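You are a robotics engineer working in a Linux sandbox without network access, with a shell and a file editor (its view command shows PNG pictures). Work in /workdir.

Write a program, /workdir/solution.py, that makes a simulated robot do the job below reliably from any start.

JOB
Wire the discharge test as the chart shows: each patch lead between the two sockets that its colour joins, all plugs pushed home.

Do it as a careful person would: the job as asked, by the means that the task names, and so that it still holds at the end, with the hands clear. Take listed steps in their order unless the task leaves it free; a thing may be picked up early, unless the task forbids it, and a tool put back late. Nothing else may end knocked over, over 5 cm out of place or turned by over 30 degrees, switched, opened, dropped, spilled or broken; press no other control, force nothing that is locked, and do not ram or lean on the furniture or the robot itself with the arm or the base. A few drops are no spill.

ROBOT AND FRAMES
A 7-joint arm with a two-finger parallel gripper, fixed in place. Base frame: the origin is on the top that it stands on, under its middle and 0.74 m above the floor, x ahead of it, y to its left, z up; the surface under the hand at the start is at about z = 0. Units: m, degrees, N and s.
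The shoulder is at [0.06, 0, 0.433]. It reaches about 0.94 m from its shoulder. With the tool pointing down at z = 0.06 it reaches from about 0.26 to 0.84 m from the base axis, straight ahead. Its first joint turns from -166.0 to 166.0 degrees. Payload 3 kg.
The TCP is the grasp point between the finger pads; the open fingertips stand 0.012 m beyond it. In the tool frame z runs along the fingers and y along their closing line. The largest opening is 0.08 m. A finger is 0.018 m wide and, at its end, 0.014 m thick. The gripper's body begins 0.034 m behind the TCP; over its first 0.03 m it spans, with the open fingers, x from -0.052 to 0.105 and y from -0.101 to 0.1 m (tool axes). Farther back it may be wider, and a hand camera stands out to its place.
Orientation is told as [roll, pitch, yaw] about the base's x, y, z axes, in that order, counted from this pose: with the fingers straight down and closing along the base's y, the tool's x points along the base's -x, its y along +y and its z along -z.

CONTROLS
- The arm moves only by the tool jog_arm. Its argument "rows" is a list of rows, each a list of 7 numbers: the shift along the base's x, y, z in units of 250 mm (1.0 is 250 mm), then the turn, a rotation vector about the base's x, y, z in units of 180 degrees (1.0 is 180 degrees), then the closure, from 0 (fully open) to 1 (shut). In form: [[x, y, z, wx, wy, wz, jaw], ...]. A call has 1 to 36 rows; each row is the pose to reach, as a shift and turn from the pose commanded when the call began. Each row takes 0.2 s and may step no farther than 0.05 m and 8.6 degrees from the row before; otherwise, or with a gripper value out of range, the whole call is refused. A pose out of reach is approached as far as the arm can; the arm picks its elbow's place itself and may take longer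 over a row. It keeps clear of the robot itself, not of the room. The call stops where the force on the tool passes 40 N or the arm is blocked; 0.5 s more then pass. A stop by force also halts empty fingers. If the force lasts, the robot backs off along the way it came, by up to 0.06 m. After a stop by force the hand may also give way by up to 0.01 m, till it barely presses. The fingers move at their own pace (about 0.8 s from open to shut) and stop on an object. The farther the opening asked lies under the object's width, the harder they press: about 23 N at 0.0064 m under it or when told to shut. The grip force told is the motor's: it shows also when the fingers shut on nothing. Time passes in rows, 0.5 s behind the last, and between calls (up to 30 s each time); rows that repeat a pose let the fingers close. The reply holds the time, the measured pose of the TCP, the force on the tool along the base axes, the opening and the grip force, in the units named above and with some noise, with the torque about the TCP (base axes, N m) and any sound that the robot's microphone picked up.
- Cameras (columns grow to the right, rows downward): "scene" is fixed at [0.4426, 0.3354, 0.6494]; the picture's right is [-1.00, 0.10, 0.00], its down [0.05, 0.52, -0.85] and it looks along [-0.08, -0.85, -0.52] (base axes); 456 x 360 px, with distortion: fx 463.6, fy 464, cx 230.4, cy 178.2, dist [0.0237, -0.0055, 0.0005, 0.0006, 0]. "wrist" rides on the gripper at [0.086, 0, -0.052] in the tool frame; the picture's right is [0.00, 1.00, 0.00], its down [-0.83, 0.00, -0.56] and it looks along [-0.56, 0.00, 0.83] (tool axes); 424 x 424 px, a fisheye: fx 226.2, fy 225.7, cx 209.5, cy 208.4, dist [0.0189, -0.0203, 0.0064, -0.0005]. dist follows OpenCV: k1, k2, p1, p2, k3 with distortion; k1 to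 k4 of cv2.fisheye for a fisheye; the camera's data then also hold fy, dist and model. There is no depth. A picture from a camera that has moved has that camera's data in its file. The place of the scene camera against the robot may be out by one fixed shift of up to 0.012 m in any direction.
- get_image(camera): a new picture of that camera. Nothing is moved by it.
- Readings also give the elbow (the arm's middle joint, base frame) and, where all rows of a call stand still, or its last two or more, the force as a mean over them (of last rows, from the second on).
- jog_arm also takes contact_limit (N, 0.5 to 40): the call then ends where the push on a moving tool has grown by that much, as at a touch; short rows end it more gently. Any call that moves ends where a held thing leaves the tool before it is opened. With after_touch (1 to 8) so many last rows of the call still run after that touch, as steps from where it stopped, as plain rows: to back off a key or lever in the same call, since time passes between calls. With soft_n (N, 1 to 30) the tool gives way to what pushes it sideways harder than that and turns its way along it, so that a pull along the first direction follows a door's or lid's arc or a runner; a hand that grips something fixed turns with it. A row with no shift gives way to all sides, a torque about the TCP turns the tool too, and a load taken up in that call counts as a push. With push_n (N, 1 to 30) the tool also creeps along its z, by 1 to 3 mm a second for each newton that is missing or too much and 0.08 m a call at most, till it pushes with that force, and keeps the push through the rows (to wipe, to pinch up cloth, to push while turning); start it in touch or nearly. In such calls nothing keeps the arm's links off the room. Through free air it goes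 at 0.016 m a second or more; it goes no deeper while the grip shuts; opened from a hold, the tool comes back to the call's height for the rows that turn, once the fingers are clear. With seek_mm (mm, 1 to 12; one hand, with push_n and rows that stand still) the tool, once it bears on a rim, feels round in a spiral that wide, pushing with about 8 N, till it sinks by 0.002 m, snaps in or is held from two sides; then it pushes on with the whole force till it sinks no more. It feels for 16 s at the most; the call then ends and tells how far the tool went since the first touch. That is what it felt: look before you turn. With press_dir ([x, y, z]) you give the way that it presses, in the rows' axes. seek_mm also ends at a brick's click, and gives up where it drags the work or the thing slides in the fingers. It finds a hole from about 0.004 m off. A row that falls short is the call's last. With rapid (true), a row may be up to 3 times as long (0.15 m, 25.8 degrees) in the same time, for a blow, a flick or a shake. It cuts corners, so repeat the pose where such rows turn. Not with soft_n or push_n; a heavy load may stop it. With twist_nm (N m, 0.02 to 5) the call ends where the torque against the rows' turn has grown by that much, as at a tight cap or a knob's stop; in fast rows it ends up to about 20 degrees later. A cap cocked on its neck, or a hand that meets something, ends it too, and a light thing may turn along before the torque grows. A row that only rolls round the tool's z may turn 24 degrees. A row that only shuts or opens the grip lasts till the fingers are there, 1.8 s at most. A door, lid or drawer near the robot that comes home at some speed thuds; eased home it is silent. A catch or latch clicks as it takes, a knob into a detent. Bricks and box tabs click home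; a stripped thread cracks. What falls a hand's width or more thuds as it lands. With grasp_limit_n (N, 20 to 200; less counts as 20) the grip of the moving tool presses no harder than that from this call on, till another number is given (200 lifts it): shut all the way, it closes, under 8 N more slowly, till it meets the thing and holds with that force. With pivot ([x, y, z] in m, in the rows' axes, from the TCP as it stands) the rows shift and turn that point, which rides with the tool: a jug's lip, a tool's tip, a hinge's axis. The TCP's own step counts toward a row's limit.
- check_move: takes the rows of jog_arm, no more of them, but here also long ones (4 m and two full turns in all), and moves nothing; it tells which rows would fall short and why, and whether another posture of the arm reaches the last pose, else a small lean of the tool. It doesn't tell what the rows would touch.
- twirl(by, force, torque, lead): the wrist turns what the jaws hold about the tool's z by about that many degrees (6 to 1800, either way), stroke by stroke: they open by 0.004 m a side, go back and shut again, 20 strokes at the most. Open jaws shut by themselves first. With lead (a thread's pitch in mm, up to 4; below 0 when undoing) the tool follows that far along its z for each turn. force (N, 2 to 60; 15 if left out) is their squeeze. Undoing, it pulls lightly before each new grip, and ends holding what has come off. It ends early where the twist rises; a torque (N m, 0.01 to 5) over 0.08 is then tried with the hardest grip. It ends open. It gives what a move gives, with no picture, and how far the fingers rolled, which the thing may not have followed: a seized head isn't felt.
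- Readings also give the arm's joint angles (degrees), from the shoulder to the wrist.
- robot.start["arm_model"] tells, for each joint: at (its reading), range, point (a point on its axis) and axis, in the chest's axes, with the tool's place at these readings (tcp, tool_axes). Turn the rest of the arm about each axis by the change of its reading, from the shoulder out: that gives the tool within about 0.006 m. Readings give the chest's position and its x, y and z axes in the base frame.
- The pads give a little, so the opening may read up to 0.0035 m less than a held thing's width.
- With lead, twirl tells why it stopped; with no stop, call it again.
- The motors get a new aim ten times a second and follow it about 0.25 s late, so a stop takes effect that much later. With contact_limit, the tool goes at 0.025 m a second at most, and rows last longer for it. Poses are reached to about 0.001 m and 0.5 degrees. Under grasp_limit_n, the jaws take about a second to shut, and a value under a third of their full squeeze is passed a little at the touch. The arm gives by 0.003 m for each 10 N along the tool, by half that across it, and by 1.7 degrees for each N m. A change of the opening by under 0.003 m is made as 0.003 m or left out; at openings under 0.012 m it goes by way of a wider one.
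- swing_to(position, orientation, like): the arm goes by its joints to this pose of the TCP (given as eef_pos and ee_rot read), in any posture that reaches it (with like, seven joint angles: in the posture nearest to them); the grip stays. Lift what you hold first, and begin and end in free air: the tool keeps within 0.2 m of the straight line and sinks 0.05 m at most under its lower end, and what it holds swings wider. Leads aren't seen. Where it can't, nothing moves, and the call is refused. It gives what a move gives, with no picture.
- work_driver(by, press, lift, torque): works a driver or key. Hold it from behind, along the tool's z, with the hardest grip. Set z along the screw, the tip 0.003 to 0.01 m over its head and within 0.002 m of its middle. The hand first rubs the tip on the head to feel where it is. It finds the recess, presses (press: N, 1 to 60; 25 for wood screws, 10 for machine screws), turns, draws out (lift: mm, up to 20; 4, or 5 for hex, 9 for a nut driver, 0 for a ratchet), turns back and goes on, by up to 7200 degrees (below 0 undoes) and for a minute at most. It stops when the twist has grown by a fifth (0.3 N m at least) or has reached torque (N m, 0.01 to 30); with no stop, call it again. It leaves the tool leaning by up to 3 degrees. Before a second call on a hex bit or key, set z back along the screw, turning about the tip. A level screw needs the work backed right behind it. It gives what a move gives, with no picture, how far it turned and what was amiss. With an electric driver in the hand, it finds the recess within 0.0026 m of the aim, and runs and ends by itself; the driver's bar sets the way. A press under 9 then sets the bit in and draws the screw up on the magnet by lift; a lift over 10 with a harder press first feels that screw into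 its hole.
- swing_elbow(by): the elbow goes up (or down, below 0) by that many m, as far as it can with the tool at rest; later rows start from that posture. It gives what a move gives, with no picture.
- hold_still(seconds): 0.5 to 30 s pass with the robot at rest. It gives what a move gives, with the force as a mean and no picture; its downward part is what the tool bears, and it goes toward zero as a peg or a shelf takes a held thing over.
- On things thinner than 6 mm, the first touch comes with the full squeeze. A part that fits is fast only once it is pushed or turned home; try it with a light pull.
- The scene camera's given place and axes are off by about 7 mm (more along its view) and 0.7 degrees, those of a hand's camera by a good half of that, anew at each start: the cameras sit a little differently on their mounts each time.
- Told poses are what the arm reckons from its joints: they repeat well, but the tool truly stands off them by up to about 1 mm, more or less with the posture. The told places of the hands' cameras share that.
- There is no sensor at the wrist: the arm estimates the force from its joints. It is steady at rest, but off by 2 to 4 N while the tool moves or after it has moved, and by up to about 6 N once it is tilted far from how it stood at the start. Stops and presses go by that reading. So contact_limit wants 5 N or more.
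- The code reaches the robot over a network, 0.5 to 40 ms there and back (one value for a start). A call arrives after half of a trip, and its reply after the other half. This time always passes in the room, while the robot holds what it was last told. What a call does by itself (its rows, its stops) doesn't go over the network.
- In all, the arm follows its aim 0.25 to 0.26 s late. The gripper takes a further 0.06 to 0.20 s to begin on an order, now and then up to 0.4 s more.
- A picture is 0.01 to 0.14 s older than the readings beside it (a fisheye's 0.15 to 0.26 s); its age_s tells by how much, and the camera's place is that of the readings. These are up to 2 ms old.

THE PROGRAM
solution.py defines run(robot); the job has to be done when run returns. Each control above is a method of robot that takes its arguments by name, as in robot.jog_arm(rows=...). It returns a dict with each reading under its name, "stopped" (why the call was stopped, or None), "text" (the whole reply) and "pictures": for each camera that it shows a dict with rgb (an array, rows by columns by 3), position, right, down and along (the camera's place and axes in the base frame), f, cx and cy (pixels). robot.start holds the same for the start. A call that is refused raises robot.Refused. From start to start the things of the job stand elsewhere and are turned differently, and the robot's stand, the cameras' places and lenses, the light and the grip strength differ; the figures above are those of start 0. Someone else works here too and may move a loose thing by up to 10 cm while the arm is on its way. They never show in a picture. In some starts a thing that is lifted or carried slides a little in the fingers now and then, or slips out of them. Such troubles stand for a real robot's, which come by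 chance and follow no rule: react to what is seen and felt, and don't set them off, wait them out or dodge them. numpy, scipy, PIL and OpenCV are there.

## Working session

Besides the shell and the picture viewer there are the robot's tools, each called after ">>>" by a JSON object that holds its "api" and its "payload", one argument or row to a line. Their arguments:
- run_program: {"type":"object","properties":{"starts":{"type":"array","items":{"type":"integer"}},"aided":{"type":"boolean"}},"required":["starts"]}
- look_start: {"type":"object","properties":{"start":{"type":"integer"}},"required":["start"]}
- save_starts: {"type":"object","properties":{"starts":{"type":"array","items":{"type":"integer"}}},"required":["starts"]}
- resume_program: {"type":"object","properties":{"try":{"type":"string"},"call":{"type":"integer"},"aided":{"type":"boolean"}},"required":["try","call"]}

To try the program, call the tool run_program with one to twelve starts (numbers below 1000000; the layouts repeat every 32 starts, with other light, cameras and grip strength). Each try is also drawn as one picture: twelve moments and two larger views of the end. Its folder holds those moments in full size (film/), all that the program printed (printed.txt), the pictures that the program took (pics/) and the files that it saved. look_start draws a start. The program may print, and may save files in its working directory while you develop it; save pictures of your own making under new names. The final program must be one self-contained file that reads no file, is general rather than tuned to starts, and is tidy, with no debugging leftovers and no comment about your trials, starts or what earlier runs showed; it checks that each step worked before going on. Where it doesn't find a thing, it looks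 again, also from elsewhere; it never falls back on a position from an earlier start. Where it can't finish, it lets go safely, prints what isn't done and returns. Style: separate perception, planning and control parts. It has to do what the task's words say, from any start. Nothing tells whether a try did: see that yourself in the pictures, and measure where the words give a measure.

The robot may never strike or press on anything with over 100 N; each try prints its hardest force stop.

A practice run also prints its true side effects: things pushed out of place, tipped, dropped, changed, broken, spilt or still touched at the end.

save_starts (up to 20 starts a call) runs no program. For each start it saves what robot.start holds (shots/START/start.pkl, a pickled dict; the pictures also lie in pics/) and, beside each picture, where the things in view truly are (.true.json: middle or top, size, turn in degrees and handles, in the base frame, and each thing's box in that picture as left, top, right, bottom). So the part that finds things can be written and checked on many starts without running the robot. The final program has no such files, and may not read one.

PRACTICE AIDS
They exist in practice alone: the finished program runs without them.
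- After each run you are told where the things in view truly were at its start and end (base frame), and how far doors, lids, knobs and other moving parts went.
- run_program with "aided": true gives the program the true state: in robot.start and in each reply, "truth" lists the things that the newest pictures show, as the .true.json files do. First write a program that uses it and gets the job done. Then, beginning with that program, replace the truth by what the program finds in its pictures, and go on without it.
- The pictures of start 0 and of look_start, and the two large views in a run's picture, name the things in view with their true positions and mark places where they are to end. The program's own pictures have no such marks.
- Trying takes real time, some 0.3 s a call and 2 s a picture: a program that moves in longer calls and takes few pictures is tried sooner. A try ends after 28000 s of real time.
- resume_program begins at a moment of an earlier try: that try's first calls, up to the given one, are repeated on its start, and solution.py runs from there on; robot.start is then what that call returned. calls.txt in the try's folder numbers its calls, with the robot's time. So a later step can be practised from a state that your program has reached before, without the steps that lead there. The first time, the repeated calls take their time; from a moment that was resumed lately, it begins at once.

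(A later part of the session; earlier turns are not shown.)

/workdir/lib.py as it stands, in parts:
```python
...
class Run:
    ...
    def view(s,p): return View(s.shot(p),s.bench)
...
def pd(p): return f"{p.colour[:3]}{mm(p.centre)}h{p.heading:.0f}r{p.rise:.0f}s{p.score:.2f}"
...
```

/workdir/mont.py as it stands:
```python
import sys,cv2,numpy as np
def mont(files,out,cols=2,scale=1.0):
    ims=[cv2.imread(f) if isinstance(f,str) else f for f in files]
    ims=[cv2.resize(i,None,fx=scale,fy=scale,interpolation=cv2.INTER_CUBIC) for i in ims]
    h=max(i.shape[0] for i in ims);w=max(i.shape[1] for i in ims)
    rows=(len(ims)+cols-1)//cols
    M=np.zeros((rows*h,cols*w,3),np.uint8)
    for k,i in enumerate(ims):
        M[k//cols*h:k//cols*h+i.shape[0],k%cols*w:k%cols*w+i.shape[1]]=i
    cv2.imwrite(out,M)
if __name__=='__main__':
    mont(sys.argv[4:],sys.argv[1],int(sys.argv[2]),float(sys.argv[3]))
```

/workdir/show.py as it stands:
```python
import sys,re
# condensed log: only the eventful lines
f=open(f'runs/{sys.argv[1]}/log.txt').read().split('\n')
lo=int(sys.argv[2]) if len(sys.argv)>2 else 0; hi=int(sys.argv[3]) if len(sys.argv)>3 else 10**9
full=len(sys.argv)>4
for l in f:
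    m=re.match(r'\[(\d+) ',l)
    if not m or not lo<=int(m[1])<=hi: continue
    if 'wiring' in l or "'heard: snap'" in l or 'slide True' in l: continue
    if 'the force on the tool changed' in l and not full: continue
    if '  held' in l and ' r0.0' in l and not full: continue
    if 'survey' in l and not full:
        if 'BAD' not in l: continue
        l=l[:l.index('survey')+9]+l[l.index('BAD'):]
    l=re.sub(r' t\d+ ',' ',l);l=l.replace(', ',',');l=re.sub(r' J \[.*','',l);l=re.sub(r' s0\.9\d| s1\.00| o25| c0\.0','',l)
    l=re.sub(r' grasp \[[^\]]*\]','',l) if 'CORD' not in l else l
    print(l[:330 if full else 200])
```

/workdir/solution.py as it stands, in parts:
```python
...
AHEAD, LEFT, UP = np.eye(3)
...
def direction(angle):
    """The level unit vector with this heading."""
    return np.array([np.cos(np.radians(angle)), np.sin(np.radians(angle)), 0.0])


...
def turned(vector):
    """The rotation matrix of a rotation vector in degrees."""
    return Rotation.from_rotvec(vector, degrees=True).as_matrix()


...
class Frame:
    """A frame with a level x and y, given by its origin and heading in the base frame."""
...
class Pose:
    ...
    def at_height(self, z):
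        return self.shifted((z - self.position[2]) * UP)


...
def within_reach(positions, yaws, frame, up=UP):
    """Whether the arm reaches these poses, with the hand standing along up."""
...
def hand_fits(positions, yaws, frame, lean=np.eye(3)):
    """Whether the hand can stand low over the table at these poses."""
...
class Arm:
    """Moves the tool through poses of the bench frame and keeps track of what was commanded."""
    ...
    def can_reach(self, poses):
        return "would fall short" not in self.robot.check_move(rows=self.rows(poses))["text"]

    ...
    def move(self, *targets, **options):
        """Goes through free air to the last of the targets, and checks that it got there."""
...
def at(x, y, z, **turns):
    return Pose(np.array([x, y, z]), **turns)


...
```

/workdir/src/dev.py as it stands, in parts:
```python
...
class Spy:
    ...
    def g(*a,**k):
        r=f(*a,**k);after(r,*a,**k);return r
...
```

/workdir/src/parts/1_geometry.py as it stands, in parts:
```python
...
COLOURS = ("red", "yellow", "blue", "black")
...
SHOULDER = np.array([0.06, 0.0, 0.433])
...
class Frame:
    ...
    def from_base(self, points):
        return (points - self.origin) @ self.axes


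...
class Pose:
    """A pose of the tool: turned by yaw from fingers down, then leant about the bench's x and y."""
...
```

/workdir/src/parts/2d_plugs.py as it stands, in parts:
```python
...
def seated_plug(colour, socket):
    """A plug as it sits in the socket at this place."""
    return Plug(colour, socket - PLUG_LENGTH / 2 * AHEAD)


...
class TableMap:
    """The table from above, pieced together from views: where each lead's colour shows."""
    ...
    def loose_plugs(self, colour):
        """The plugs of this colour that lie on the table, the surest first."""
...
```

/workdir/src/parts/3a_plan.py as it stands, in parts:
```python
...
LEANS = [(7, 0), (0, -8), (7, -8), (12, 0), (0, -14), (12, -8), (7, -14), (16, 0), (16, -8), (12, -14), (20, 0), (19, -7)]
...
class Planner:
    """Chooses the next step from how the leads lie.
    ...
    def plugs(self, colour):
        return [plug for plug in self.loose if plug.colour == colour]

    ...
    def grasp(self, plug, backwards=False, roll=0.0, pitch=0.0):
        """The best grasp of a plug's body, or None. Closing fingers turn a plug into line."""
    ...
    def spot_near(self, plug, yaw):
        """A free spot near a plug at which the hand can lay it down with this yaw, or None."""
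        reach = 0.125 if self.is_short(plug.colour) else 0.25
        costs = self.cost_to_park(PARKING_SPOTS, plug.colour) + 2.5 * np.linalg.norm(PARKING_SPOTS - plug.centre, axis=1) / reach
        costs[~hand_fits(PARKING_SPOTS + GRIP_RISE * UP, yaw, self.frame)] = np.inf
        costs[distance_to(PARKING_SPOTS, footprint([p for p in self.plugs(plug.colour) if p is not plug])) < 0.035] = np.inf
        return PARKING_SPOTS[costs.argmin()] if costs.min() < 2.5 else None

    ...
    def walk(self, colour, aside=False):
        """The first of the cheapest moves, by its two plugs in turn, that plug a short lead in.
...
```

```bash
cd /workdir && python3 show.py 018_start8; python3 show.py 018_start15;  python3 show.py 018_start1 630 660 f
```

```text
[34 p12] rolls [5,0,0,0,0,0,0,0]
[40 p15] STEP bla[-83,-254,5]h9 y29 o32 c0.8 -> socket 7 cost 1.8
[76 p20] STEP blu[-117,-61,7]h7 y7 -> [-162,-94] y0 cost 2.6
[93 p24] STEP blu[-124,2,7]h9 y9 -> [-192,-31] y0 cost 1.2
[110 p28] STEP yel[-115,132,8]h5 y5 -> [-112,125] y0 cost 3.4
[127 p32] STEP yel[-109,69,7]h3 y3 -> socket 4 cost 2.4
[164 p37] STEP yel[-105,114,8]h57 y57 -> socket 3 cost 1.0
[202 p42] STEP bla[-170,249,5]h9 grasp [-315,15] y98 o16 c2.9 -> [-138,-162] y98 CORD cost 3.7
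[219 p46] survey 3 BAD blu[-162,-99,8]h36s0.66 true blu[-158,-101,9]h38
[219 p46] STEP bla[-162,179,6]h87 y87 -> socket 0 cost 1.0
[258 p51] STEP red[-67,-117,7]h-2 y-2 -> [-87,-94] y0 cost 12.5
[275 p55] STEP red[-69,-180,7]h-8 y-38 o37 c1.6 -> [-162,-156] y0 cost 10.8
[292 p59] STEP red[-86,-92,7]h4 y4 -> [-192,0] y0 cost 3.0
[309 p63] STEP red[-145,-145,8]h-27r-4 y-27 -> [-192,-156] y0 cost 1.4
[326 p67] STEP blu[-156,-102,8]h3r5 y3 -> socket 6 cost 2.4
[364 p72] STEP blu[-158,-98,9]h132r-5 y132 -> socket 5 cost 1.0
[412 p78] gaps {0: 1.1,3: -0.0,4: -0.1,6: -0.2,7: -0.2}
[418 p81] survey 3 BAD blu[-43,-107,15]h30r-16s0.98 true blu[-43,-110,3]h32r20
[418 p81] STEP blu[-43,-107,15]h30r-16 y20 LEAN0,-14 o22 c0.6 -> [-85,-94] y0 cost 3.5
[435 p85] survey 3 BAD blu[-86,-89,15]h67r-14s0.98 true blu[-86,-92,2]h63r21
[435 p85] STEP blu[-86,-89,15]h67r-14 y47 o32 c1.0 -> socket 5 cost 2.0
[444 p87]   held [  7.4   2.6 -11.2] r-14.2 h2.3 s0.74 guess [ 7.4  0.  -9.4] true [  8.6  -0.1 -21.3] 21 0
[444 p87] PRINT Setback: the plug lies badly in the fingers
[450 p87]    ! ['heard: thud'] [-85,-170,170] [-0. -3. -4.] 0.0802
[455 p90] survey 3 BAD blu[-68,-121,17]h72r-11s0.93 true blu[-69,-120,2]h38r27
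[455 p90] STEP blu[-68,-121,17]h72r-11 grasp [-102,-159] y9 o16 c0.6 -> [-180,-81] y9 CORD cost 3.6
[459 p91] PRINT Setback: something was in the fingers' way
[478 p100] survey 9 BAD blu[-65,-116,15]h61r-23s0.98 true blu[-66,-117,3]h49r22
[478 p100] STEP blu[-65,-116,15]h61r-23 grasp [-123,-162] y19 o16 c0.7 -> [-201,-84] y19 CORD cost 3.6
[484 p101]    ! ['heard: pop'] [-178,-108,29] [-2. -2. -1.] 0.0023
[493 p104] survey 3 BAD blu[-91,-90,11]h15r-6s0.90 true blu[-90,-90,7]h8r7
[493 p104] STEP blu[-91,-90,11]h15r-6 y15 c0.9 -> socket 5 cost 1.9
[497 p105] PRINT Setback: something was in the fingers' way
[504 p108] survey 3 BAD blu[-91,-90,11]h16r-5s0.89 true blu[-90,-90,7]h8r7
[504 p108] STEP blu[-91,-90,11]h16r-5 s0.89 y6 o28 c1.7 -> socket 5 cost 2.7
[508 p109] PRINT Setback: something was in the fingers' way
[527 p118] survey 9 BAD blu[-91,-90,11]h15r-7s0.90 true blu[-90,-90,7]h8r7
[527 p118] STEP blu[-91,-90,11]h15r-7 y25 o28 c2.4 -> socket 5 cost 3.4
[531 p119] PRINT Setback: something was in the fingers' way
[550 p128] survey 9 BAD blu[-91,-90,11]h16r-6s0.90 true blu[-90,-90,7]h8r7
[550 p128] STEP blu[-91,-90,11]h16r-6 grasp [-144,-102] y42 o16 c0.4 -> [-170,-87] y42 CORD cost 3.5
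[554 p129] PRINT Setback: something was in the fingers' way
[573 p138] survey 9 BAD blu[-92,-90,11]h16r-6s0.91 true blu[-90,-89,7]h8r7
[573 p138] STEP blu[-92,-90,11]h16r-6 grasp [-153,-84] y-23 o16 c0.6 -> [-179,-99] y-23 CORD cost 3.5
[573 p138] PRINT Stopped: dev cap
[574 p138] PRINT Not done: the red,blue lead(s).
[574 p138] truth red[-187,-2,7]h27 red[-218,-145,7]h-17 yel[-16,30,36]h-0 yel[-16,-35,36]h-0 blu[-70,-86,10]h-172r-7 blu[-78,-120,7]h154 bla[-17,-219,36]h-0 bla[-16,216,36]h-0
[37 p12] rolls [0,0,0,0,0,0,0,-14]
[43 p15] STEP bla[-5,310,5]h-4 y-14 LEAN7,0 o28 c0.1 -> [-85,250] y0 cost 3.5
[60 p19] STEP bla[-80,253,6]h-31 y-31 -> socket 0 cost 1.0
[98 p24] STEP blu[-62,-106,7]h7 y7 -> socket 6 cost 2.3
[135 p29] STEP red[-175,-71,7]h2 y2 -> [-192,-62] y0 cost 1.1
[152 p33] STEP blu[-72,-51,7]h33 y33 -> socket 5 cost 1.0
[187 p38] STEP yel[-79,102,7]h-1 y-1 -> [-87,31] y0 cost 4.1
[204 p42] STEP yel[-75,161,8]h25 y25 -> [-112,94] y0 cost 3.1
[221 p46] STEP yel[-86,31,7]h-1 y-1 -> socket 4 cost 2.1
[257 p51] STEP yel[-107,86,7]h39 y39 -> socket 3 cost 1.0
[294 p56] STEP red[-145,-8,7]h-13 y-13 c0.2 -> [-192,94] y0 cost 5.6
[298 p57] PRINT Setback: something was in the fingers' way
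[305 p60] STEP red[-145,-6,7]h-12 y-22 o28 c1.0 -> [-192,94] y0 cost 6.4
[312 p61]    ! ['stopped in row 7: the force on the tool passed its limit at 54 N (the '] [-147,40,65] [ 7. -5. -3.] 0.0122
[312 p61] PRINT Setback: the arm was stopped on its way
[313 p61]    ! ['stopped in row 5: the force on the tool passed its limit at 59 N (the '] [-144,50,64] [ 7. -8. -3.] 0.0122
[313 p61] PRINT Couldn't lay the plug down: the arm was stopped on its way
[316 p61]    ! ['stopped in row 3: the force on the tool passed its limit at 54 N (the '] [-113,62,103] [  6. -13.  -5.] 0.0447
[334 p70] STEP red[-181,-62,7]h-33 y-33 -> [-192,0] y0 cost 4.6
[352 p74] STEP red[-141,44,7]h-5 y-5 c0.2 -> [-137,156] y0 cost 3.5
[356 p75] PRINT Setback: something was in the fingers' way
[363 p78] STEP red[-142,44,7]h-6 y-16 o28 c1.0 -> [-137,156] y0 cost 4.3
[367 p79] PRINT Setback: something was in the fingers' way
[386 p88] STEP red[-190,-1,7]h-2 y-2 -> [-192,0] y0 cost 4.6
[403 p92] STEP red[-190,-2,7]h-3 y-3 -> [-192,0] y0 cost 4.7
[420 p96] STEP red[-190,-1,7]h-3 y-3 -> [-192,0] y0 cost 4.7
[437 p100] STEP red[-190,-1,7]h-3 y-3 -> [-192,0] y0 cost 4.7
[454 p104] STEP red[-190,-2,7]h-3 y-3 -> [-192,0] y0 cost 4.6
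[471 p108] STEP red[-190,-1,7]h-3 y-3 -> [-192,0] y0 cost 4.7
[488 p112] STEP red[-190,-1,7]h-2 y-2 -> [-192,0] y0 cost 4.6
[505 p116] STEP red[-191,-1,7]h-3 y-3 -> [-192,0] y0 cost 4.7
[522 p120] STEP red[-190,-1,7]h-2 y-2 -> [-192,0] y0 cost 4.7
[539 p124] STEP red[-190,-2,7]h-3 y-3 -> [-192,0] y0 cost 4.6
[556 p128] STEP red[-190,-1,7]h-3 y-3 -> [-192,0] y0 cost 4.7
[573 p132] STEP red[-190,-1,7]h-2 y-2 -> [-192,0] y0 cost 4.7
[590 p136] STEP red[-190,-1,7]h-1 y-1 -> [-192,0] y0 cost 4.7
[607 p140] STEP red[-191,-1,6]h-2 y-2 -> [-192,0] y0 cost 4.7
[624 p144] STEP red[-191,-1,7]h-2 y-2 -> [-192,0] y0 cost 4.7
[641 p148] STEP red[-153,44,7]h-10 y-10 c1.3 -> [-137,156] y0 cost 4.6
[646 p149]    ! ['stopped in row 1: the force on the tool passed its limit at 48 N (the '] [-162,48,20] [-1. -2.  0.] 0.0156
[647 p149] PRINT Setback: the jaws stand at 2.7 mm
[648 p149]    ! ['heard: pop'] [-130,149,73] [ 11. -19.  -4.] 0.0027
[649 p149] PRINT Couldn't lay the plug down: the arm didn't reach its aim
[650 p149]    ! [" as the arm can: row 1 (row 1: the arm can't take that pose from this posture; short by 0.0 m and 4.0 degrees)"] [-125,145,68] [ 0. -4. -1.] 0.0151
[657 p152] STEP red[-188,-4,6]h-8 y-8 -> [-192,-31] y0 cost 4.8
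[657 p152] PRINT Stopped: dev cap
[658 p152] PRINT Not done: the red,yellow,blue,black lead(s).
[658 p152] truth red[-151,28,7]h-24 red[-190,-3,7]h-8 yel[-22,33,36]h-0 yel[-40,3,7]h-2 blu[-19,-93,36]h-0 blu[-19,-158,36]h-0 bla[-60,-197,7]h-6 bla[-18,218,36]h-0
[631 p128]   held [ 2.2  0.6 -7.4] r0.0 h-0.2 guess [ 2.2  0.  -9.9] true [-1.3  0.3 -8.3] 0 -1
[659 p132] gaps {0: -0.9,1: -0.8,2: -0.5,3: -0.7,4: 0.1,5: 0.5,6: -0.2,7: 1.8}
[660 p132] PRINT All leads are wired as the chart shows.
[660 p132] truth red[-18,158,36]h-0 red[-18,93,36]h-0 yel[2,33,36]h180 yel[-19,-32,36]h-0 blu[-19,-92,36]h-0 blu[-19,-157,36]h-0 bla[-21,-218,36]h-0 bla[-19,218,36]h-0
```

```bash
cd /workdir && cat > pics.py <<'EOF'
import sys
exec(open('lib.py').read())
R=Run(sys.argv[1]);ims=[]
for p in sys.argv[4:]:
    im=cv2.imread(R.files[int(p)-1]);cv2.putText(im,p,(5,20),0,.6,(0,255,0),2);ims.append(im)
mont(ims,'v/a.png',int(sys.argv[2]),float(sys.argv[3]))
EOF
python3 pics.py 018_start15 4 1 45 50 55 57 61 66 75 151; grep -E "survey" runs/018_start15/log.txt | sed -n '5,12p' | cut -c1-200
```

```text
[152 t199 p33] survey 3 red[-191, -63, 7]h1 red[-185, 1, 7]h9 yel[-80, 102, 8]h-1 yel[-78, 166, 8]h-0 blu[-72, -51, 7]h33 bla[-57, -198, 5]h-6
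[187 t248 p38] survey 3 red[-191, -63, 7]h1 red[-185, 1, 7]h9 yel[-79, 102, 7]h-1 yel[-77, 166, 7]h-0 bla[-57, -198, 5]h-6
[204 t273 p42] survey 3 red[-190, -63, 7]h1 red[-184, 1, 7]h9 yel[-85, 31, 7]h-6 yel[-75, 161, 8]h25 bla[-57, -198, 6]h-6
[221 t300 p46] survey 3 red[-190, -63, 7]h1 red[-184, 1, 7]h9 yel[-86, 31, 7]h-1 yel[-111, 93, 8]h1 bla[-57, -197, 6]h-6
[257 t349 p51] survey 3 red[-190, -63, 7]h2 red[-171, -11, 7]h2 yel[-107, 86, 7]h39 bla[-56, -198, 5]h-6
[294 t400 p56] survey 3 red[-186, -65, 7]h-8 red[-145, -8, 7]h-13 bla[-57, -198, 6]h-6
[305 t415 p60] survey 3 red[-187, -65, 7]h-9 red[-145, -6, 7]h-12 bla[-57, -198, 6]h-6
[334 t458 p70] survey 9 red[-181, -62, 7]h-33 red[-139, 46, 7]h-8 bla[-57, -198, 6]h-6r3
```

View /workdir/v/a.png

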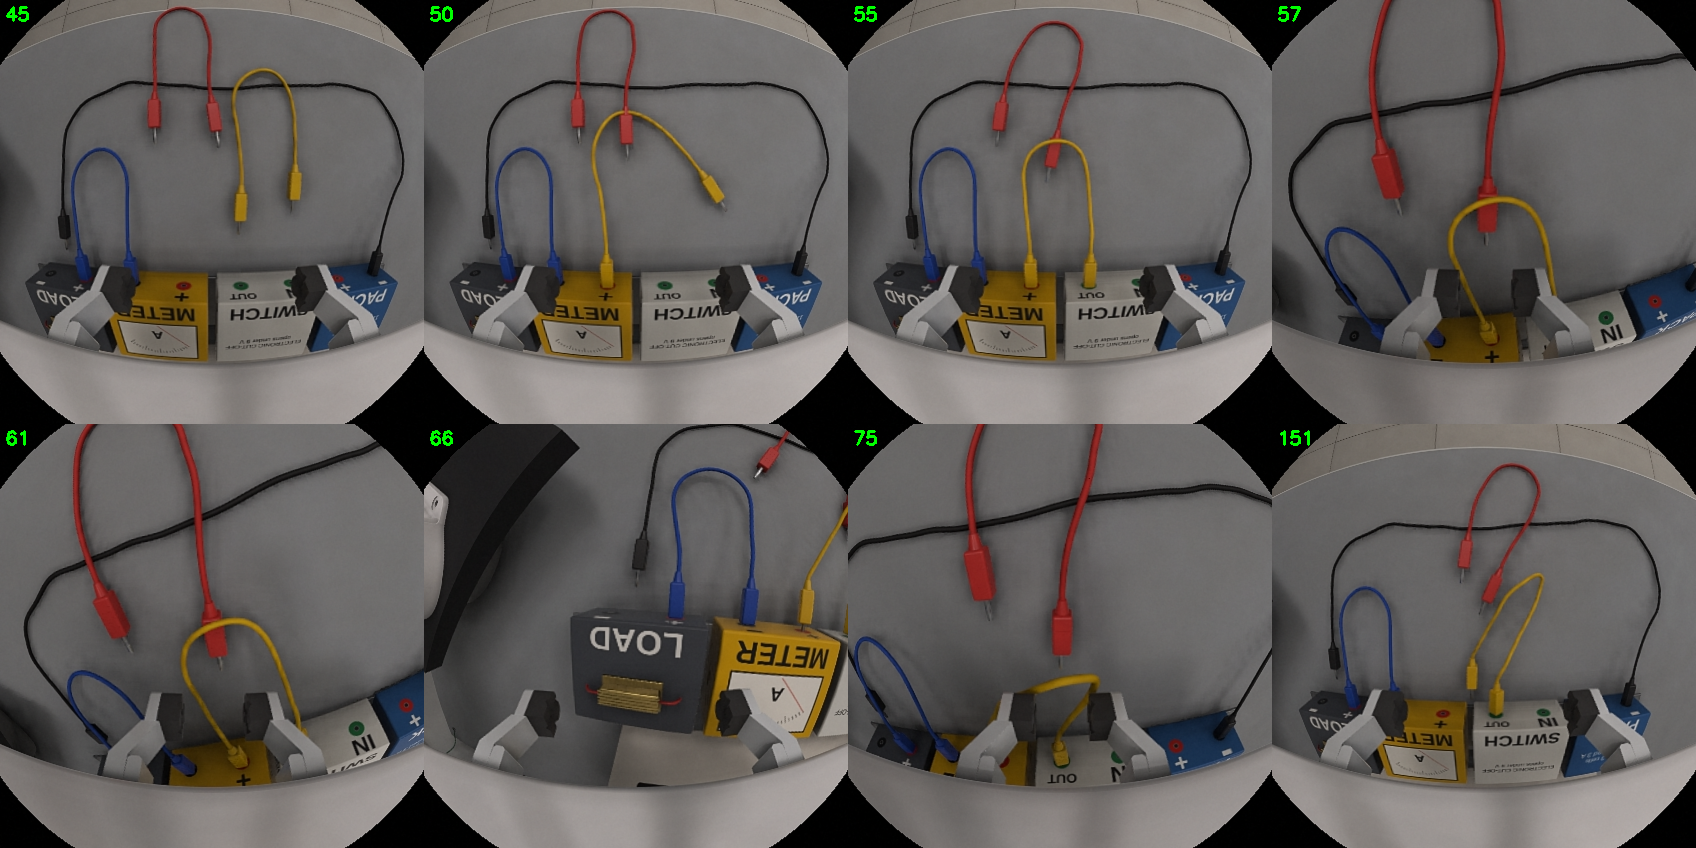

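```bash
cd /workdir && python3 show.py 018_start4 120 146 f | grep -v survey | cut -c1-150; python3 show.py 018_start1 240 257 f| cut -c1-150; python3 show.py 018_start8 364 405 f| cut -c1-180; grep -n -i "seek" runs/018_start4/calls.txt | head -3 | cut -c1-600; python3 pics.py 018_start8 4 1 41 45 66 71 73 74 77 80
```

```text
[123 p30]   held [ 2.7  1.3 -9. ] r0.0 h0.4 guess [ 2.7  0.  -8.4] true [ 1.   0.1 -7.5] 6 0
[129 p30]   slide False [2.3 0.2 0.7] [-17.  -1.   2.] roll-0 pitch0
[132 p31]   held [ 2.7  1.1 -8.5] r0.0 h0.4 guess [ 2.7  0.  -8.4] true [ 1.4  0.3 -7.4] 6 0
[137 p31]    ! ['stopped in row 2: it sank and bears again,or is held from two sides; '] [-31,-159,42] [ 0. -2.  1.] 0.0121
[137 p31]   feel False [ 8.2 -0.2 -2.6] [ 0. -2.  1.] roll-0 pitch0
[140 p32]   held [ 2.7  1.3 -8.3] r0.0 h0.2 guess [ 2.7  0.  -8.4] true [ 1.5 -0.4 -7.9] 6 0
[145 p32]    ! ['stopped in row 2: it sank and bears again,or is held from two sides; '] [-31,-159,42] [-1. -1.  1.] 0.0121
[145 p32]   feel False [ 7.6 -0.  -2.9] [-1. -1.  1.] roll-0 pitch0
[146 p32] PRINT Setback: the plug didn't go in
[243 p54]   held [ 2.2 -0.3 -7.8] r0.0 h-0.8 guess [ 2.2  0.  -9.1] true [  7.2   5.5 -11.7] 0 -36
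[248 p54]   slide False [-3.8  0.   0.8] [-20.  -2.   5.] roll0 pitch0
[251 p55]   held [ 2.2 -0.2 -9.1] r0.0 h-1.7 s0.84 guess [ 2.2  0.  -9.1] true [  7.3   6.7 -11.8] 0 -39
[256 p55]    ! ['stopped in row 2: it sank and bears again,or is held from two sides; '] [-29,33,48] [-3. -0. -1.] 0.0122
[256 p55]   feel False [9.1 0.1 2.3] [-3. -0. -1.] roll0 pitch0
[364 p72] survey 3 red[-194,-162,7]h-17 red[-185,0,7]h34 blu[-158,-98,9]h132r-5
[364 p72] STEP blu[-158,-98,9]h132r-5 y132 -> socket 5 cost 1.0
[375 p74]   held [  1.3   2.2 -13.9] r0.0 h0.3 s0.89 guess [  1.3   0.  -10. ] true [ -2.2  -0.4 -13.7] 4 0
```

View /workdir/v/a.png

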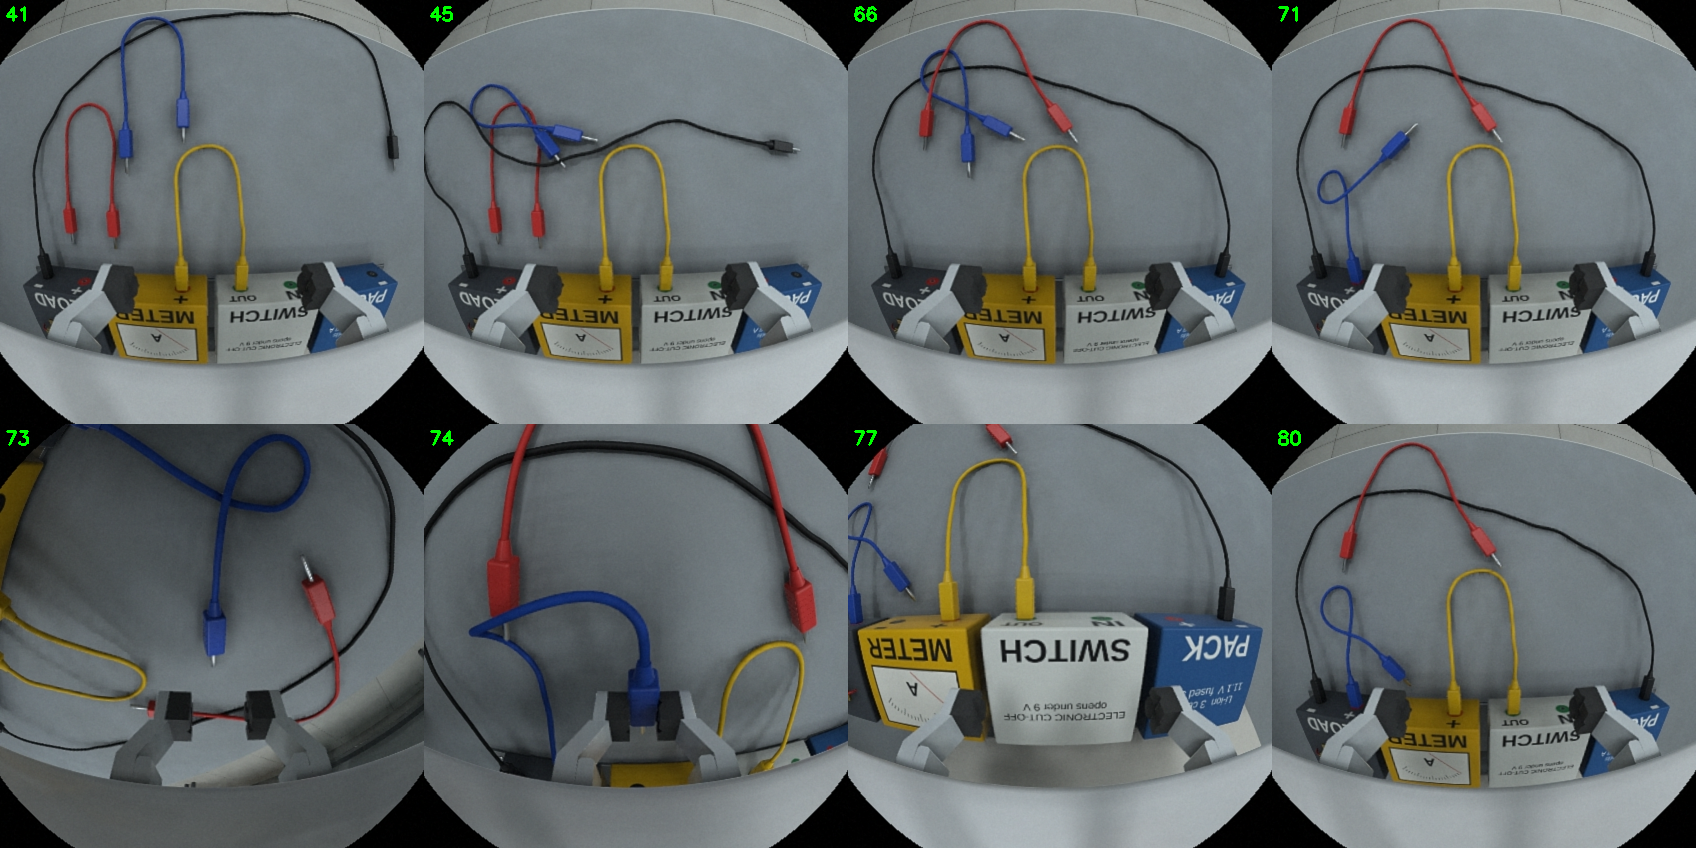

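```bash
cd /workdir && for r in 006 007 008 009 010 011; do echo == $r $(wc -l < runs/${r}_start10/printed.txt); grep -n -i -E "snap|sank" runs/${r}_start10/printed.txt | head -3 | cut -c1-420; done; sed -n 1,400p runs/018_start8/log.txt | awk -F'[ \\[]' '$2>=375 && $2<=412' | cut -c1-200; grep -n "seek" -r runs/018_start4/calls.txt | head -2; sed -n 137,138p runs/018_start4/calls.txt | cut -c1-500
```

```text
== 006 18
== 007 59
== 008 64
== 009 65
== 010 55
36:seek at [-23.   -0.4   7.9] F [-7.2  0.6 -1.6] 0.0121 31.3 ['the tool went since the first touch: [0.007, -0.0114, -0.0015]', 'stopped in row 2: it sank and bears again, or is held from two sides; the commanded pose is now the measured one']
53:push at [-39.4  -0.3   7.7] F [-12.2  -0.9  -1.3] 0.0084 0.0 ['heard: snap']
== 011 40
[375 t557 p74]   held [  1.3   2.2 -13.9] r0.0 h0.3 s0.89 guess [  1.3   0.  -10. ] true [ -2.2  -0.4 -13.7] 4 0
[382 t567 p74]   slide True [10.8  0.3 -0.2] [-7. -0.  0.] roll-0 pitch0
[412 t602 p78] gaps {0: 1.1, 3: -0.0, 4: -0.1, 6: -0.2, 7: -0.2}
137 179.6 s jog_arm
138 180.7 s jog_arm
```

```bash
cd /workdir && sed -n '20,40p' runs/008_start10/printed.txt | cut -c1-150; echo; sed -n '25,50p' runs/009_start10/printed.txt | cut -c1-130
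```

```text
off 0 2.3 at [-0.0411 -0.0932  0.0461] F [-0.9  0.4 -1.2] 0.0118 []
      at [-0.037  -0.0932  0.0459] F [-10.7  -0.2  -0.8] 0.0118 []
off 0 -1.5 at [-0.0402 -0.0926  0.0422] F [-0.8 -0.7 -1.5] 0.0118 []
      at [-0.0369 -0.0927  0.042 ] F [-11.4  -1.6  -1.4] 0.0118 []
off 0 -2.3 at [-0.0408 -0.093   0.0414] F [-1.2  0.2 -2. ] 0.0118 []
      at [-0.0366 -0.0932  0.0414] F [-10.8  -0.5  -0.8] 0.0118 []
pre at [-0.0406 -0.0895  0.0462] F [-1.8  0.9 -1.9] 0.0118 []
seek at [-0.0352 -0.0916  0.0519] F [-8.5  0.7 -1.8] 0.0118 ['stops so far: 1, the hardest at 40 N']
t: 142.1
eef_pos: [0.3725, 0.2758, 0.0519]
ee_rot: [0.1, 0.3, -44.8]
force: [-2.8, 8.8, -1.7]
mean force: [-5.53, 6.51, -1.83]
moment: [0.09, 0.27, 0.17]
grip_width: 0.0118
grip_force: 31.1
joint angles: [43.3, 35.3, 0.8, 145.0, 13.6, -0.4, 75.1]
elbow: [0.241, 0.1721, 0.6432]
joints allow a turn about the tool's z of: [90.0, -350.0]
the tool went since the first touch: [-0.0003, -0.0025, 0.006]
chest position: [-0.0001, -0.0, 0.4329]

      at [-33.5   0.6   9. ] F [-1.5 -0.6 -1.9] 0.0 22.5 ['stops so far: 1, the hardest at 40 N']
off 0 3 at [-40.2  -0.4  10.1] F [-1.9  0.5 -1.1] 0.0 22.5 ['stops so far: 1, the hardest at 40 N']
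      at [-33.2  -0.2   9.8] F [-2.   0.5 -1.6] 0.0 22.5 ['stops so far: 1, the hardest at 40 N']
off 0 -1.5 at [-40.9   0.3   5.9] F [-0.4 -0.8 -1. ] 0.0 23.2 ['stops so far: 1, the hardest at 40 N']
      at [-34.1   0.3   5.7] F [-0.2  1.1 -0.4] 0.0 22.2 ['stops so far: 1, the hardest at 40 N']
off 0 -2.3 at [-39.9   0.    4.5] F [ 0.1  0.7 -2.3] 0.0 22.3 ['stops so far: 1, the hardest at 40 N']
      at [-34.    0.    4.5] F [-0.5  0.4 -1.8] 0.0 22.5 ['stops so far: 1, the hardest at 40 N']
off 0 -3 at [-40.8   0.4   4.8] F [ 0.3  0.4 -2.6] 0.0 22.5 ['stops so far: 1, the hardest at 40 N']
      at [-33.8  -0.2   4.6] F [-0.3 -0.5 -2.1] 0.0 22.9 ['stops so far: 1, the hardest at 40 N']
    red tcp [-0.04  -0.093  0.041] [(-0.052, -0.071, 0.007, 0, 90), (-0.052, -0.138, 0.007, 0, 90)]
pre at [-40.8   1.5  10. ] F [-0.8  1.3 -1.7] 0.0 22.2 ['stops so far: 1, the hardest at 40 N']
seek at [-8.9  5.   8.1] F [-7.6  0.6 -1.4] 0.0 22.3 ['the tool went since the first touch: [0.0022, 0.002, -0.0017]', 'stops so f
    red tcp [-0.009 -0.087  0.044] [(-0.052, -0.071, 0.007, 0, 90), (-0.052, -0.138, 0.007, 0, 90)]
in at [-20.    1.1  10.3] F [ 0.7  0.2 -1.8] 0.0 23.0 ['stops so far: 1, the hardest at 40 N']
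    red tcp [-0.02  -0.091  0.046] [(-0.052, -0.071, 0.007, 0, 90), (-0.052, -0.138, 0.007, 0, 90)]
back at [-48.5   0.5   9.8] F [-0.4 -0.  -2.5] 0.0239 0.1 ['stops so far: 1, the hardest at 40 N']
    red tcp [-0.049 -0.092  0.046] [(-0.052, -0.071, 0.007, 0, 90), (-0.052, -0.138, 0.007, 0, 90)]
closed at [-48.5   0.5   9.8] F [-0.3  0.1 -2.5] 0.0081 0.0 ['stops so far: 1, the hardest at 40 N']
push at [-46.2   1.5   9.7] F [-0.6  0.6 -1.8] 0.0081 0.0 ['stops so far: 1, the hardest at 40 N']
    red tcp [-0.046 -0.091  0.046] [(-0.052, -0.071, 0.007, 0, 90), (-0.052, -0.138, 0.007, 0, 90)]
push at [-43.1   1.1   9.5] F [-0.9 -0.2 -1.2] 0.0081 0.2 ['stops so far: 1, the hardest at 40 N']
    red tcp [-0.043 -0.091  0.046] [(-0.052, -0.071, 0.007, 0, 90), (-0.052, -0.138, 0.007, 0, 90)]
push at [-40.3   1.1   9.3] F [-0.8  1.3 -1.4] 0.0081 0.2 ['stops so far: 1, the hardest at 40 N']
    red tcp [-0.04  -0.091  0.046] [(-0.052, -0.071, 0.007, 0, 90), (-0.052, -0.138, 0.007, 0, 90)]
push at [-36.9   0.8   9.2] F [-2.1  0.9 -3.1] 0.0081 0.0 ['stops so far: 1, the hardest at 40 N']
    red tcp [-0.037 -0.092  0.045] [(-0.052, -0.071, 0.007, 0, 90), (-0.052, -0.138, 0.007, 0, 90)]
```

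```bash
cd /workdir && grep -E "snap" runs/018_start1/log.txt | cut -c1-120; grep -h -E "snap" runs/018_start{4,8,15}/log.txt | grep -- "-21[0-9]," | cut -c1-120; cat >> lib.py <<'EOF'
W={'red': [1, 2], 'yellow': [3, 4], 'blue': [5, 6], 'black': [0, 7]}
def planner(R,p):
    n,k,seated,failed=[x for x in R.surveys if x[0]==p][0];seated=set(seated)
    sitting=[seated_plug(c,R.bench.sockets[s]) for c in COLOURS for s in seated&set(W[c])]
    M=TableMap([R.view(i) for i in range(p-k+1,p+1)],sitting)
    loose=[q for c in COLOURS for q in M.loose_plugs(c)[:len(set(W[c])-seated)]]
    return Planner(R.bench,W,seated,loose,M,[Pose(a,b) for a,b in failed])
def desc(st):
    if st is None: return None
    f=lambda v:np.round(np.array(v[:2])*1000).astype(int).tolist();g=st.grasp.pose
    return f"{st.plug.colour} {f(st.plug.centre)} h{st.plug.heading:.0f} y{g.yaw:.0f} lean{g.roll:.0f},{g.pitch:.0f} c{st.grasp.cost:.1f} -> "+(f"socket {st.socket}" if st.socket is not None else f"{f(st.release.position)}")+(f' CORD at {f(g.position)}' if st.by_cord else '')+f" cost {st.cost:.1f}"
EOF
cat > /tmp/t.py <<'EOF'
exec(open('lib.py').read())
R=Run('018_start8');pl=planner(R,42)
print([pd(p) for p in pl.loose]);b=pl.plugs('black')[0]
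print([(l,pl.grasp(b,roll=l[0],pitch=l[1]) is not None) for l in LEANS],pl.spot_near(b,0))
print([pl.grasp(p) for p in pl.plugs('red')],desc(pl.walk('red',aside=True)))
print(R.bench.frame.from_base(SHOULDER))
EOF
python3 /tmp/t.py
```

```text
[71 t89 p17]    ! ['heard: snap'] [-42, 218, 45] [-12.  -0.   1.] 0.0085
[157 t223 p34]    ! ['heard: snap'] [-43, -32, 44] [-9. -0.  0.] 0.0085
[326 t473 p71]    ! ['heard: snap'] [-42, 33, 45] [-18.  -2.   4.] 0.0078
[434 t658 p92]    ! ['heard: snap'] [-42, 93, 46] [-12.  -1.   3.] 0.0085
[471 t710 p97]    ! ['heard: snap'] [-42, 157, 45] [-14.  -2.   2.] 0.0085
[558 t847 p114]    ! ['heard: snap'] [-43, -92, 45] [-9.  1.  1.] 0.0085
[594 t896 p119]    ! ['heard: snap'] [-42, -158, 44] [-9.  1.  1.] 0.0088
[648 t990 p128]    ! ['heard: snap'] [-44, -216, 44] [-9. -0.  1.] 0.0085
[71 t78 p17]    ! ['heard: snap'] [-41, -215, 44] [-7. -2. -1.] 0.0084
[67 t82 p17]    ! ['heard: snap'] [-40, -217, 45] [-9. -2. -1.] 0.0084
['red[-70.1, -181.2, 7.1]h-3r0s1.00', 'red[-67.3, -117.1, 7.4]h-2r1s1.00', 'blu[-159.7, -94.3, 7.0]h0r2s0.97', 'blu[-190.2, -29.8, 6.7]h0r1s0.92', 'bla[-170.3, 248.6, 4.6]h9r2s0.92']
[((7, 0), False), ((0, -8), False), ((7, -8), False), ((12, 0), False), ((0, -14), False), ((12, -8), False), ((7, -14), False), ((16, 0), False), ((16, -8), False), ((12, -14), False), ((20, 0), False), ((19, -7), False)] [-0.16    0.1875  0.0065]
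[Grasp(pose=Pose(position=array([-0.08112151, -0.18059812,  0.016     ]), yaw=np.float64(-33.18282387668652), roll=0.0, pitch=0.0), opening=np.float64(0.03740341184434353), cost=np.float64(1.787938610996168)), Grasp(pose=Pose(position=array([-0.06933852, -0.11699424,  0.016     ]), yaw=np.float64(-2.3027042391583366), roll=0.0, pitch=0.0), opening=np.float64(0.025), cost=np.float64(0.0))] None
[-0.011776   -0.55942294  0.433     ]
```

```bash
cd /workdir && cat > src/x2.py <<'EOF'
def run(robot):
    arm=Arm(robot);F=Frame(0,0,0)
    arm.move(at(.35,.2,.3,yaw=-45.))
    def ok(p): return arm.can_reach([p.at_height(.15),p])
    def bisect(f,lo,hi):
        for _ in range(7):
            m=(lo+hi)/2
            if f(m): lo=m
            else: hi=m
        return lo
    az=50.
    for lean,z in ((0,.016),(0,.045),(12,.018),(20,.021),(23,.022)):
        v=lean*direction(az-90)
        mk=lambda r:Pose((SHOULDER+r*direction(az))*[1,1,0]+z*UP,az-90,v[0],v[1])
        r=bisect(lambda r:ok(mk(r)),.72,.88);up=turned(v)@UP
        rm=bisect(lambda r:within_reach(mk(r).position,az-90,F,up),.72,.88)
        print('lean',lean,z,round(r,4),'model',round(rm,4))
    for name,yaw,p0,d in (('front',-45,(0,.0),(1,0)),('front',-45,(0,.1),(1,0)),('front',-45,(0,.17),(1,0)),('left',-45,(.1,0),(0,1)),('left',-45,(.2,0),(0,1)),('front',-90,(0,.1),(1,0)),('front',0,(0,.1),(1,0)),('corner',45,(0,.055),(.707,.707)),('left',90,(.1,0),(0,1))):
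        mk=lambda r:Pose(np.array([p0[0]+d[0]*r,p0[1]+d[1]*r,.016]),yaw)
        r=-bisect(lambda r:ok(mk(-r)),-.48,-.2);rm=-bisect(lambda r:hand_fits(mk(-r).position-5*AHEAD,yaw,Frame(5,0,0)),-.48,-.2)
        print(name,yaw,p0,round(r,3),'model',round(rm,3))
EOF
cat src/parts/*.py src/x2.py > solution.py
```

```text
(no output)
```

>>> {"api": "run_program", "payload": {
  "starts": [8],
  "aided": true
}}

```text
start 8: the program ran to its end; ended at 6 s after 99 calls; force stops 0; side effects: none; picture: runs/019_start8/film.png
truly, at the start (base frame, m): red patch lead middle [0.249, 0.394, 0.003]; red banana plug middle [0.339, 0.344, 0.007], turned -138.0 degrees; red banana plug middle [0.292, 0.301, 0.007], turned -138.0 degrees; yellow patch lead middle [0.388, 0.594, 0.003]; yellow banana plug middle [0.483, 0.554, 0.007], turned -130.0 degrees; yellow banana plug middle [0.441, 0.506, 0.007], turned -130.0 degrees; blue patch lead middle [0.287, 0.505, 0.003]; blue banana plug middle [0.384, 0.47, 0.007], turned -128.0 degrees; blue banana plug middle [0.345, 0.419, 0.007], turned -128.0 degrees; black patch lead middle [0.252, 0.558, 0.002]; black banana plug middle [0.232, 0.26, 0.007], turned -125.0 degrees; black banana plug middle [0.526, 0.677, 0.007], turned -125.0 degrees
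truly, at the end (base frame, m): red patch lead middle [0.249, 0.394, 0.003]; red banana plug middle [0.339, 0.344, 0.007], turned -138.0 degrees; red banana plug middle [0.292, 0.301, 0.007], turned -138.0 degrees; yellow patch lead middle [0.388, 0.594, 0.003]; yellow banana plug middle [0.483, 0.554, 0.007], turned -130.0 degrees; yellow banana plug middle [0.441, 0.506, 0.007], turned -130.0 degrees; blue patch lead middle [0.287, 0.505, 0.003]; blue banana plug middle [0.384, 0.47, 0.007], turned -128.0 degrees; blue banana plug middle [0.345, 0.419, 0.007], turned -128.0 degrees; black patch lead middle [0.252, 0.558, 0.002]; black banana plug middle [0.232, 0.26, 0.007], turned -125.0 degrees; black banana plug middle [0.526, 0.677, 0.007], turned -125.0 degrees; wiring chart middle [0.712, 0.304, 0.133], turned -130.0 degrees
lean 0 0.016 0.7775 model 0.765
lean 0 0.045 0.7875 model 0.7737
lean 12 0.018 0.8125 model 0.8
lean 20 0.021 0.8313 model 0.8188
lean 23 0.022 0.8363 model 0.8237
front -45 (0, 0.0) 0.296 model 0.29
front -45 (0, 0.1) 0.268 model 0.277
front -45 (0, 0.17) 0.285 model 0.272
left -45 (0.1, 0) 0.301 model 0.323
left -45 (0.2, 0) 0.301 model 0.323
front -90 (0, 0.1) 0.268 model 0.307
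front 0 (0, 0.1) 0.268 model 0.29
corner 45 (0, 0.055) 0.327 model 0.34
left 90 (0.1, 0) 0.327 model 0.344
```

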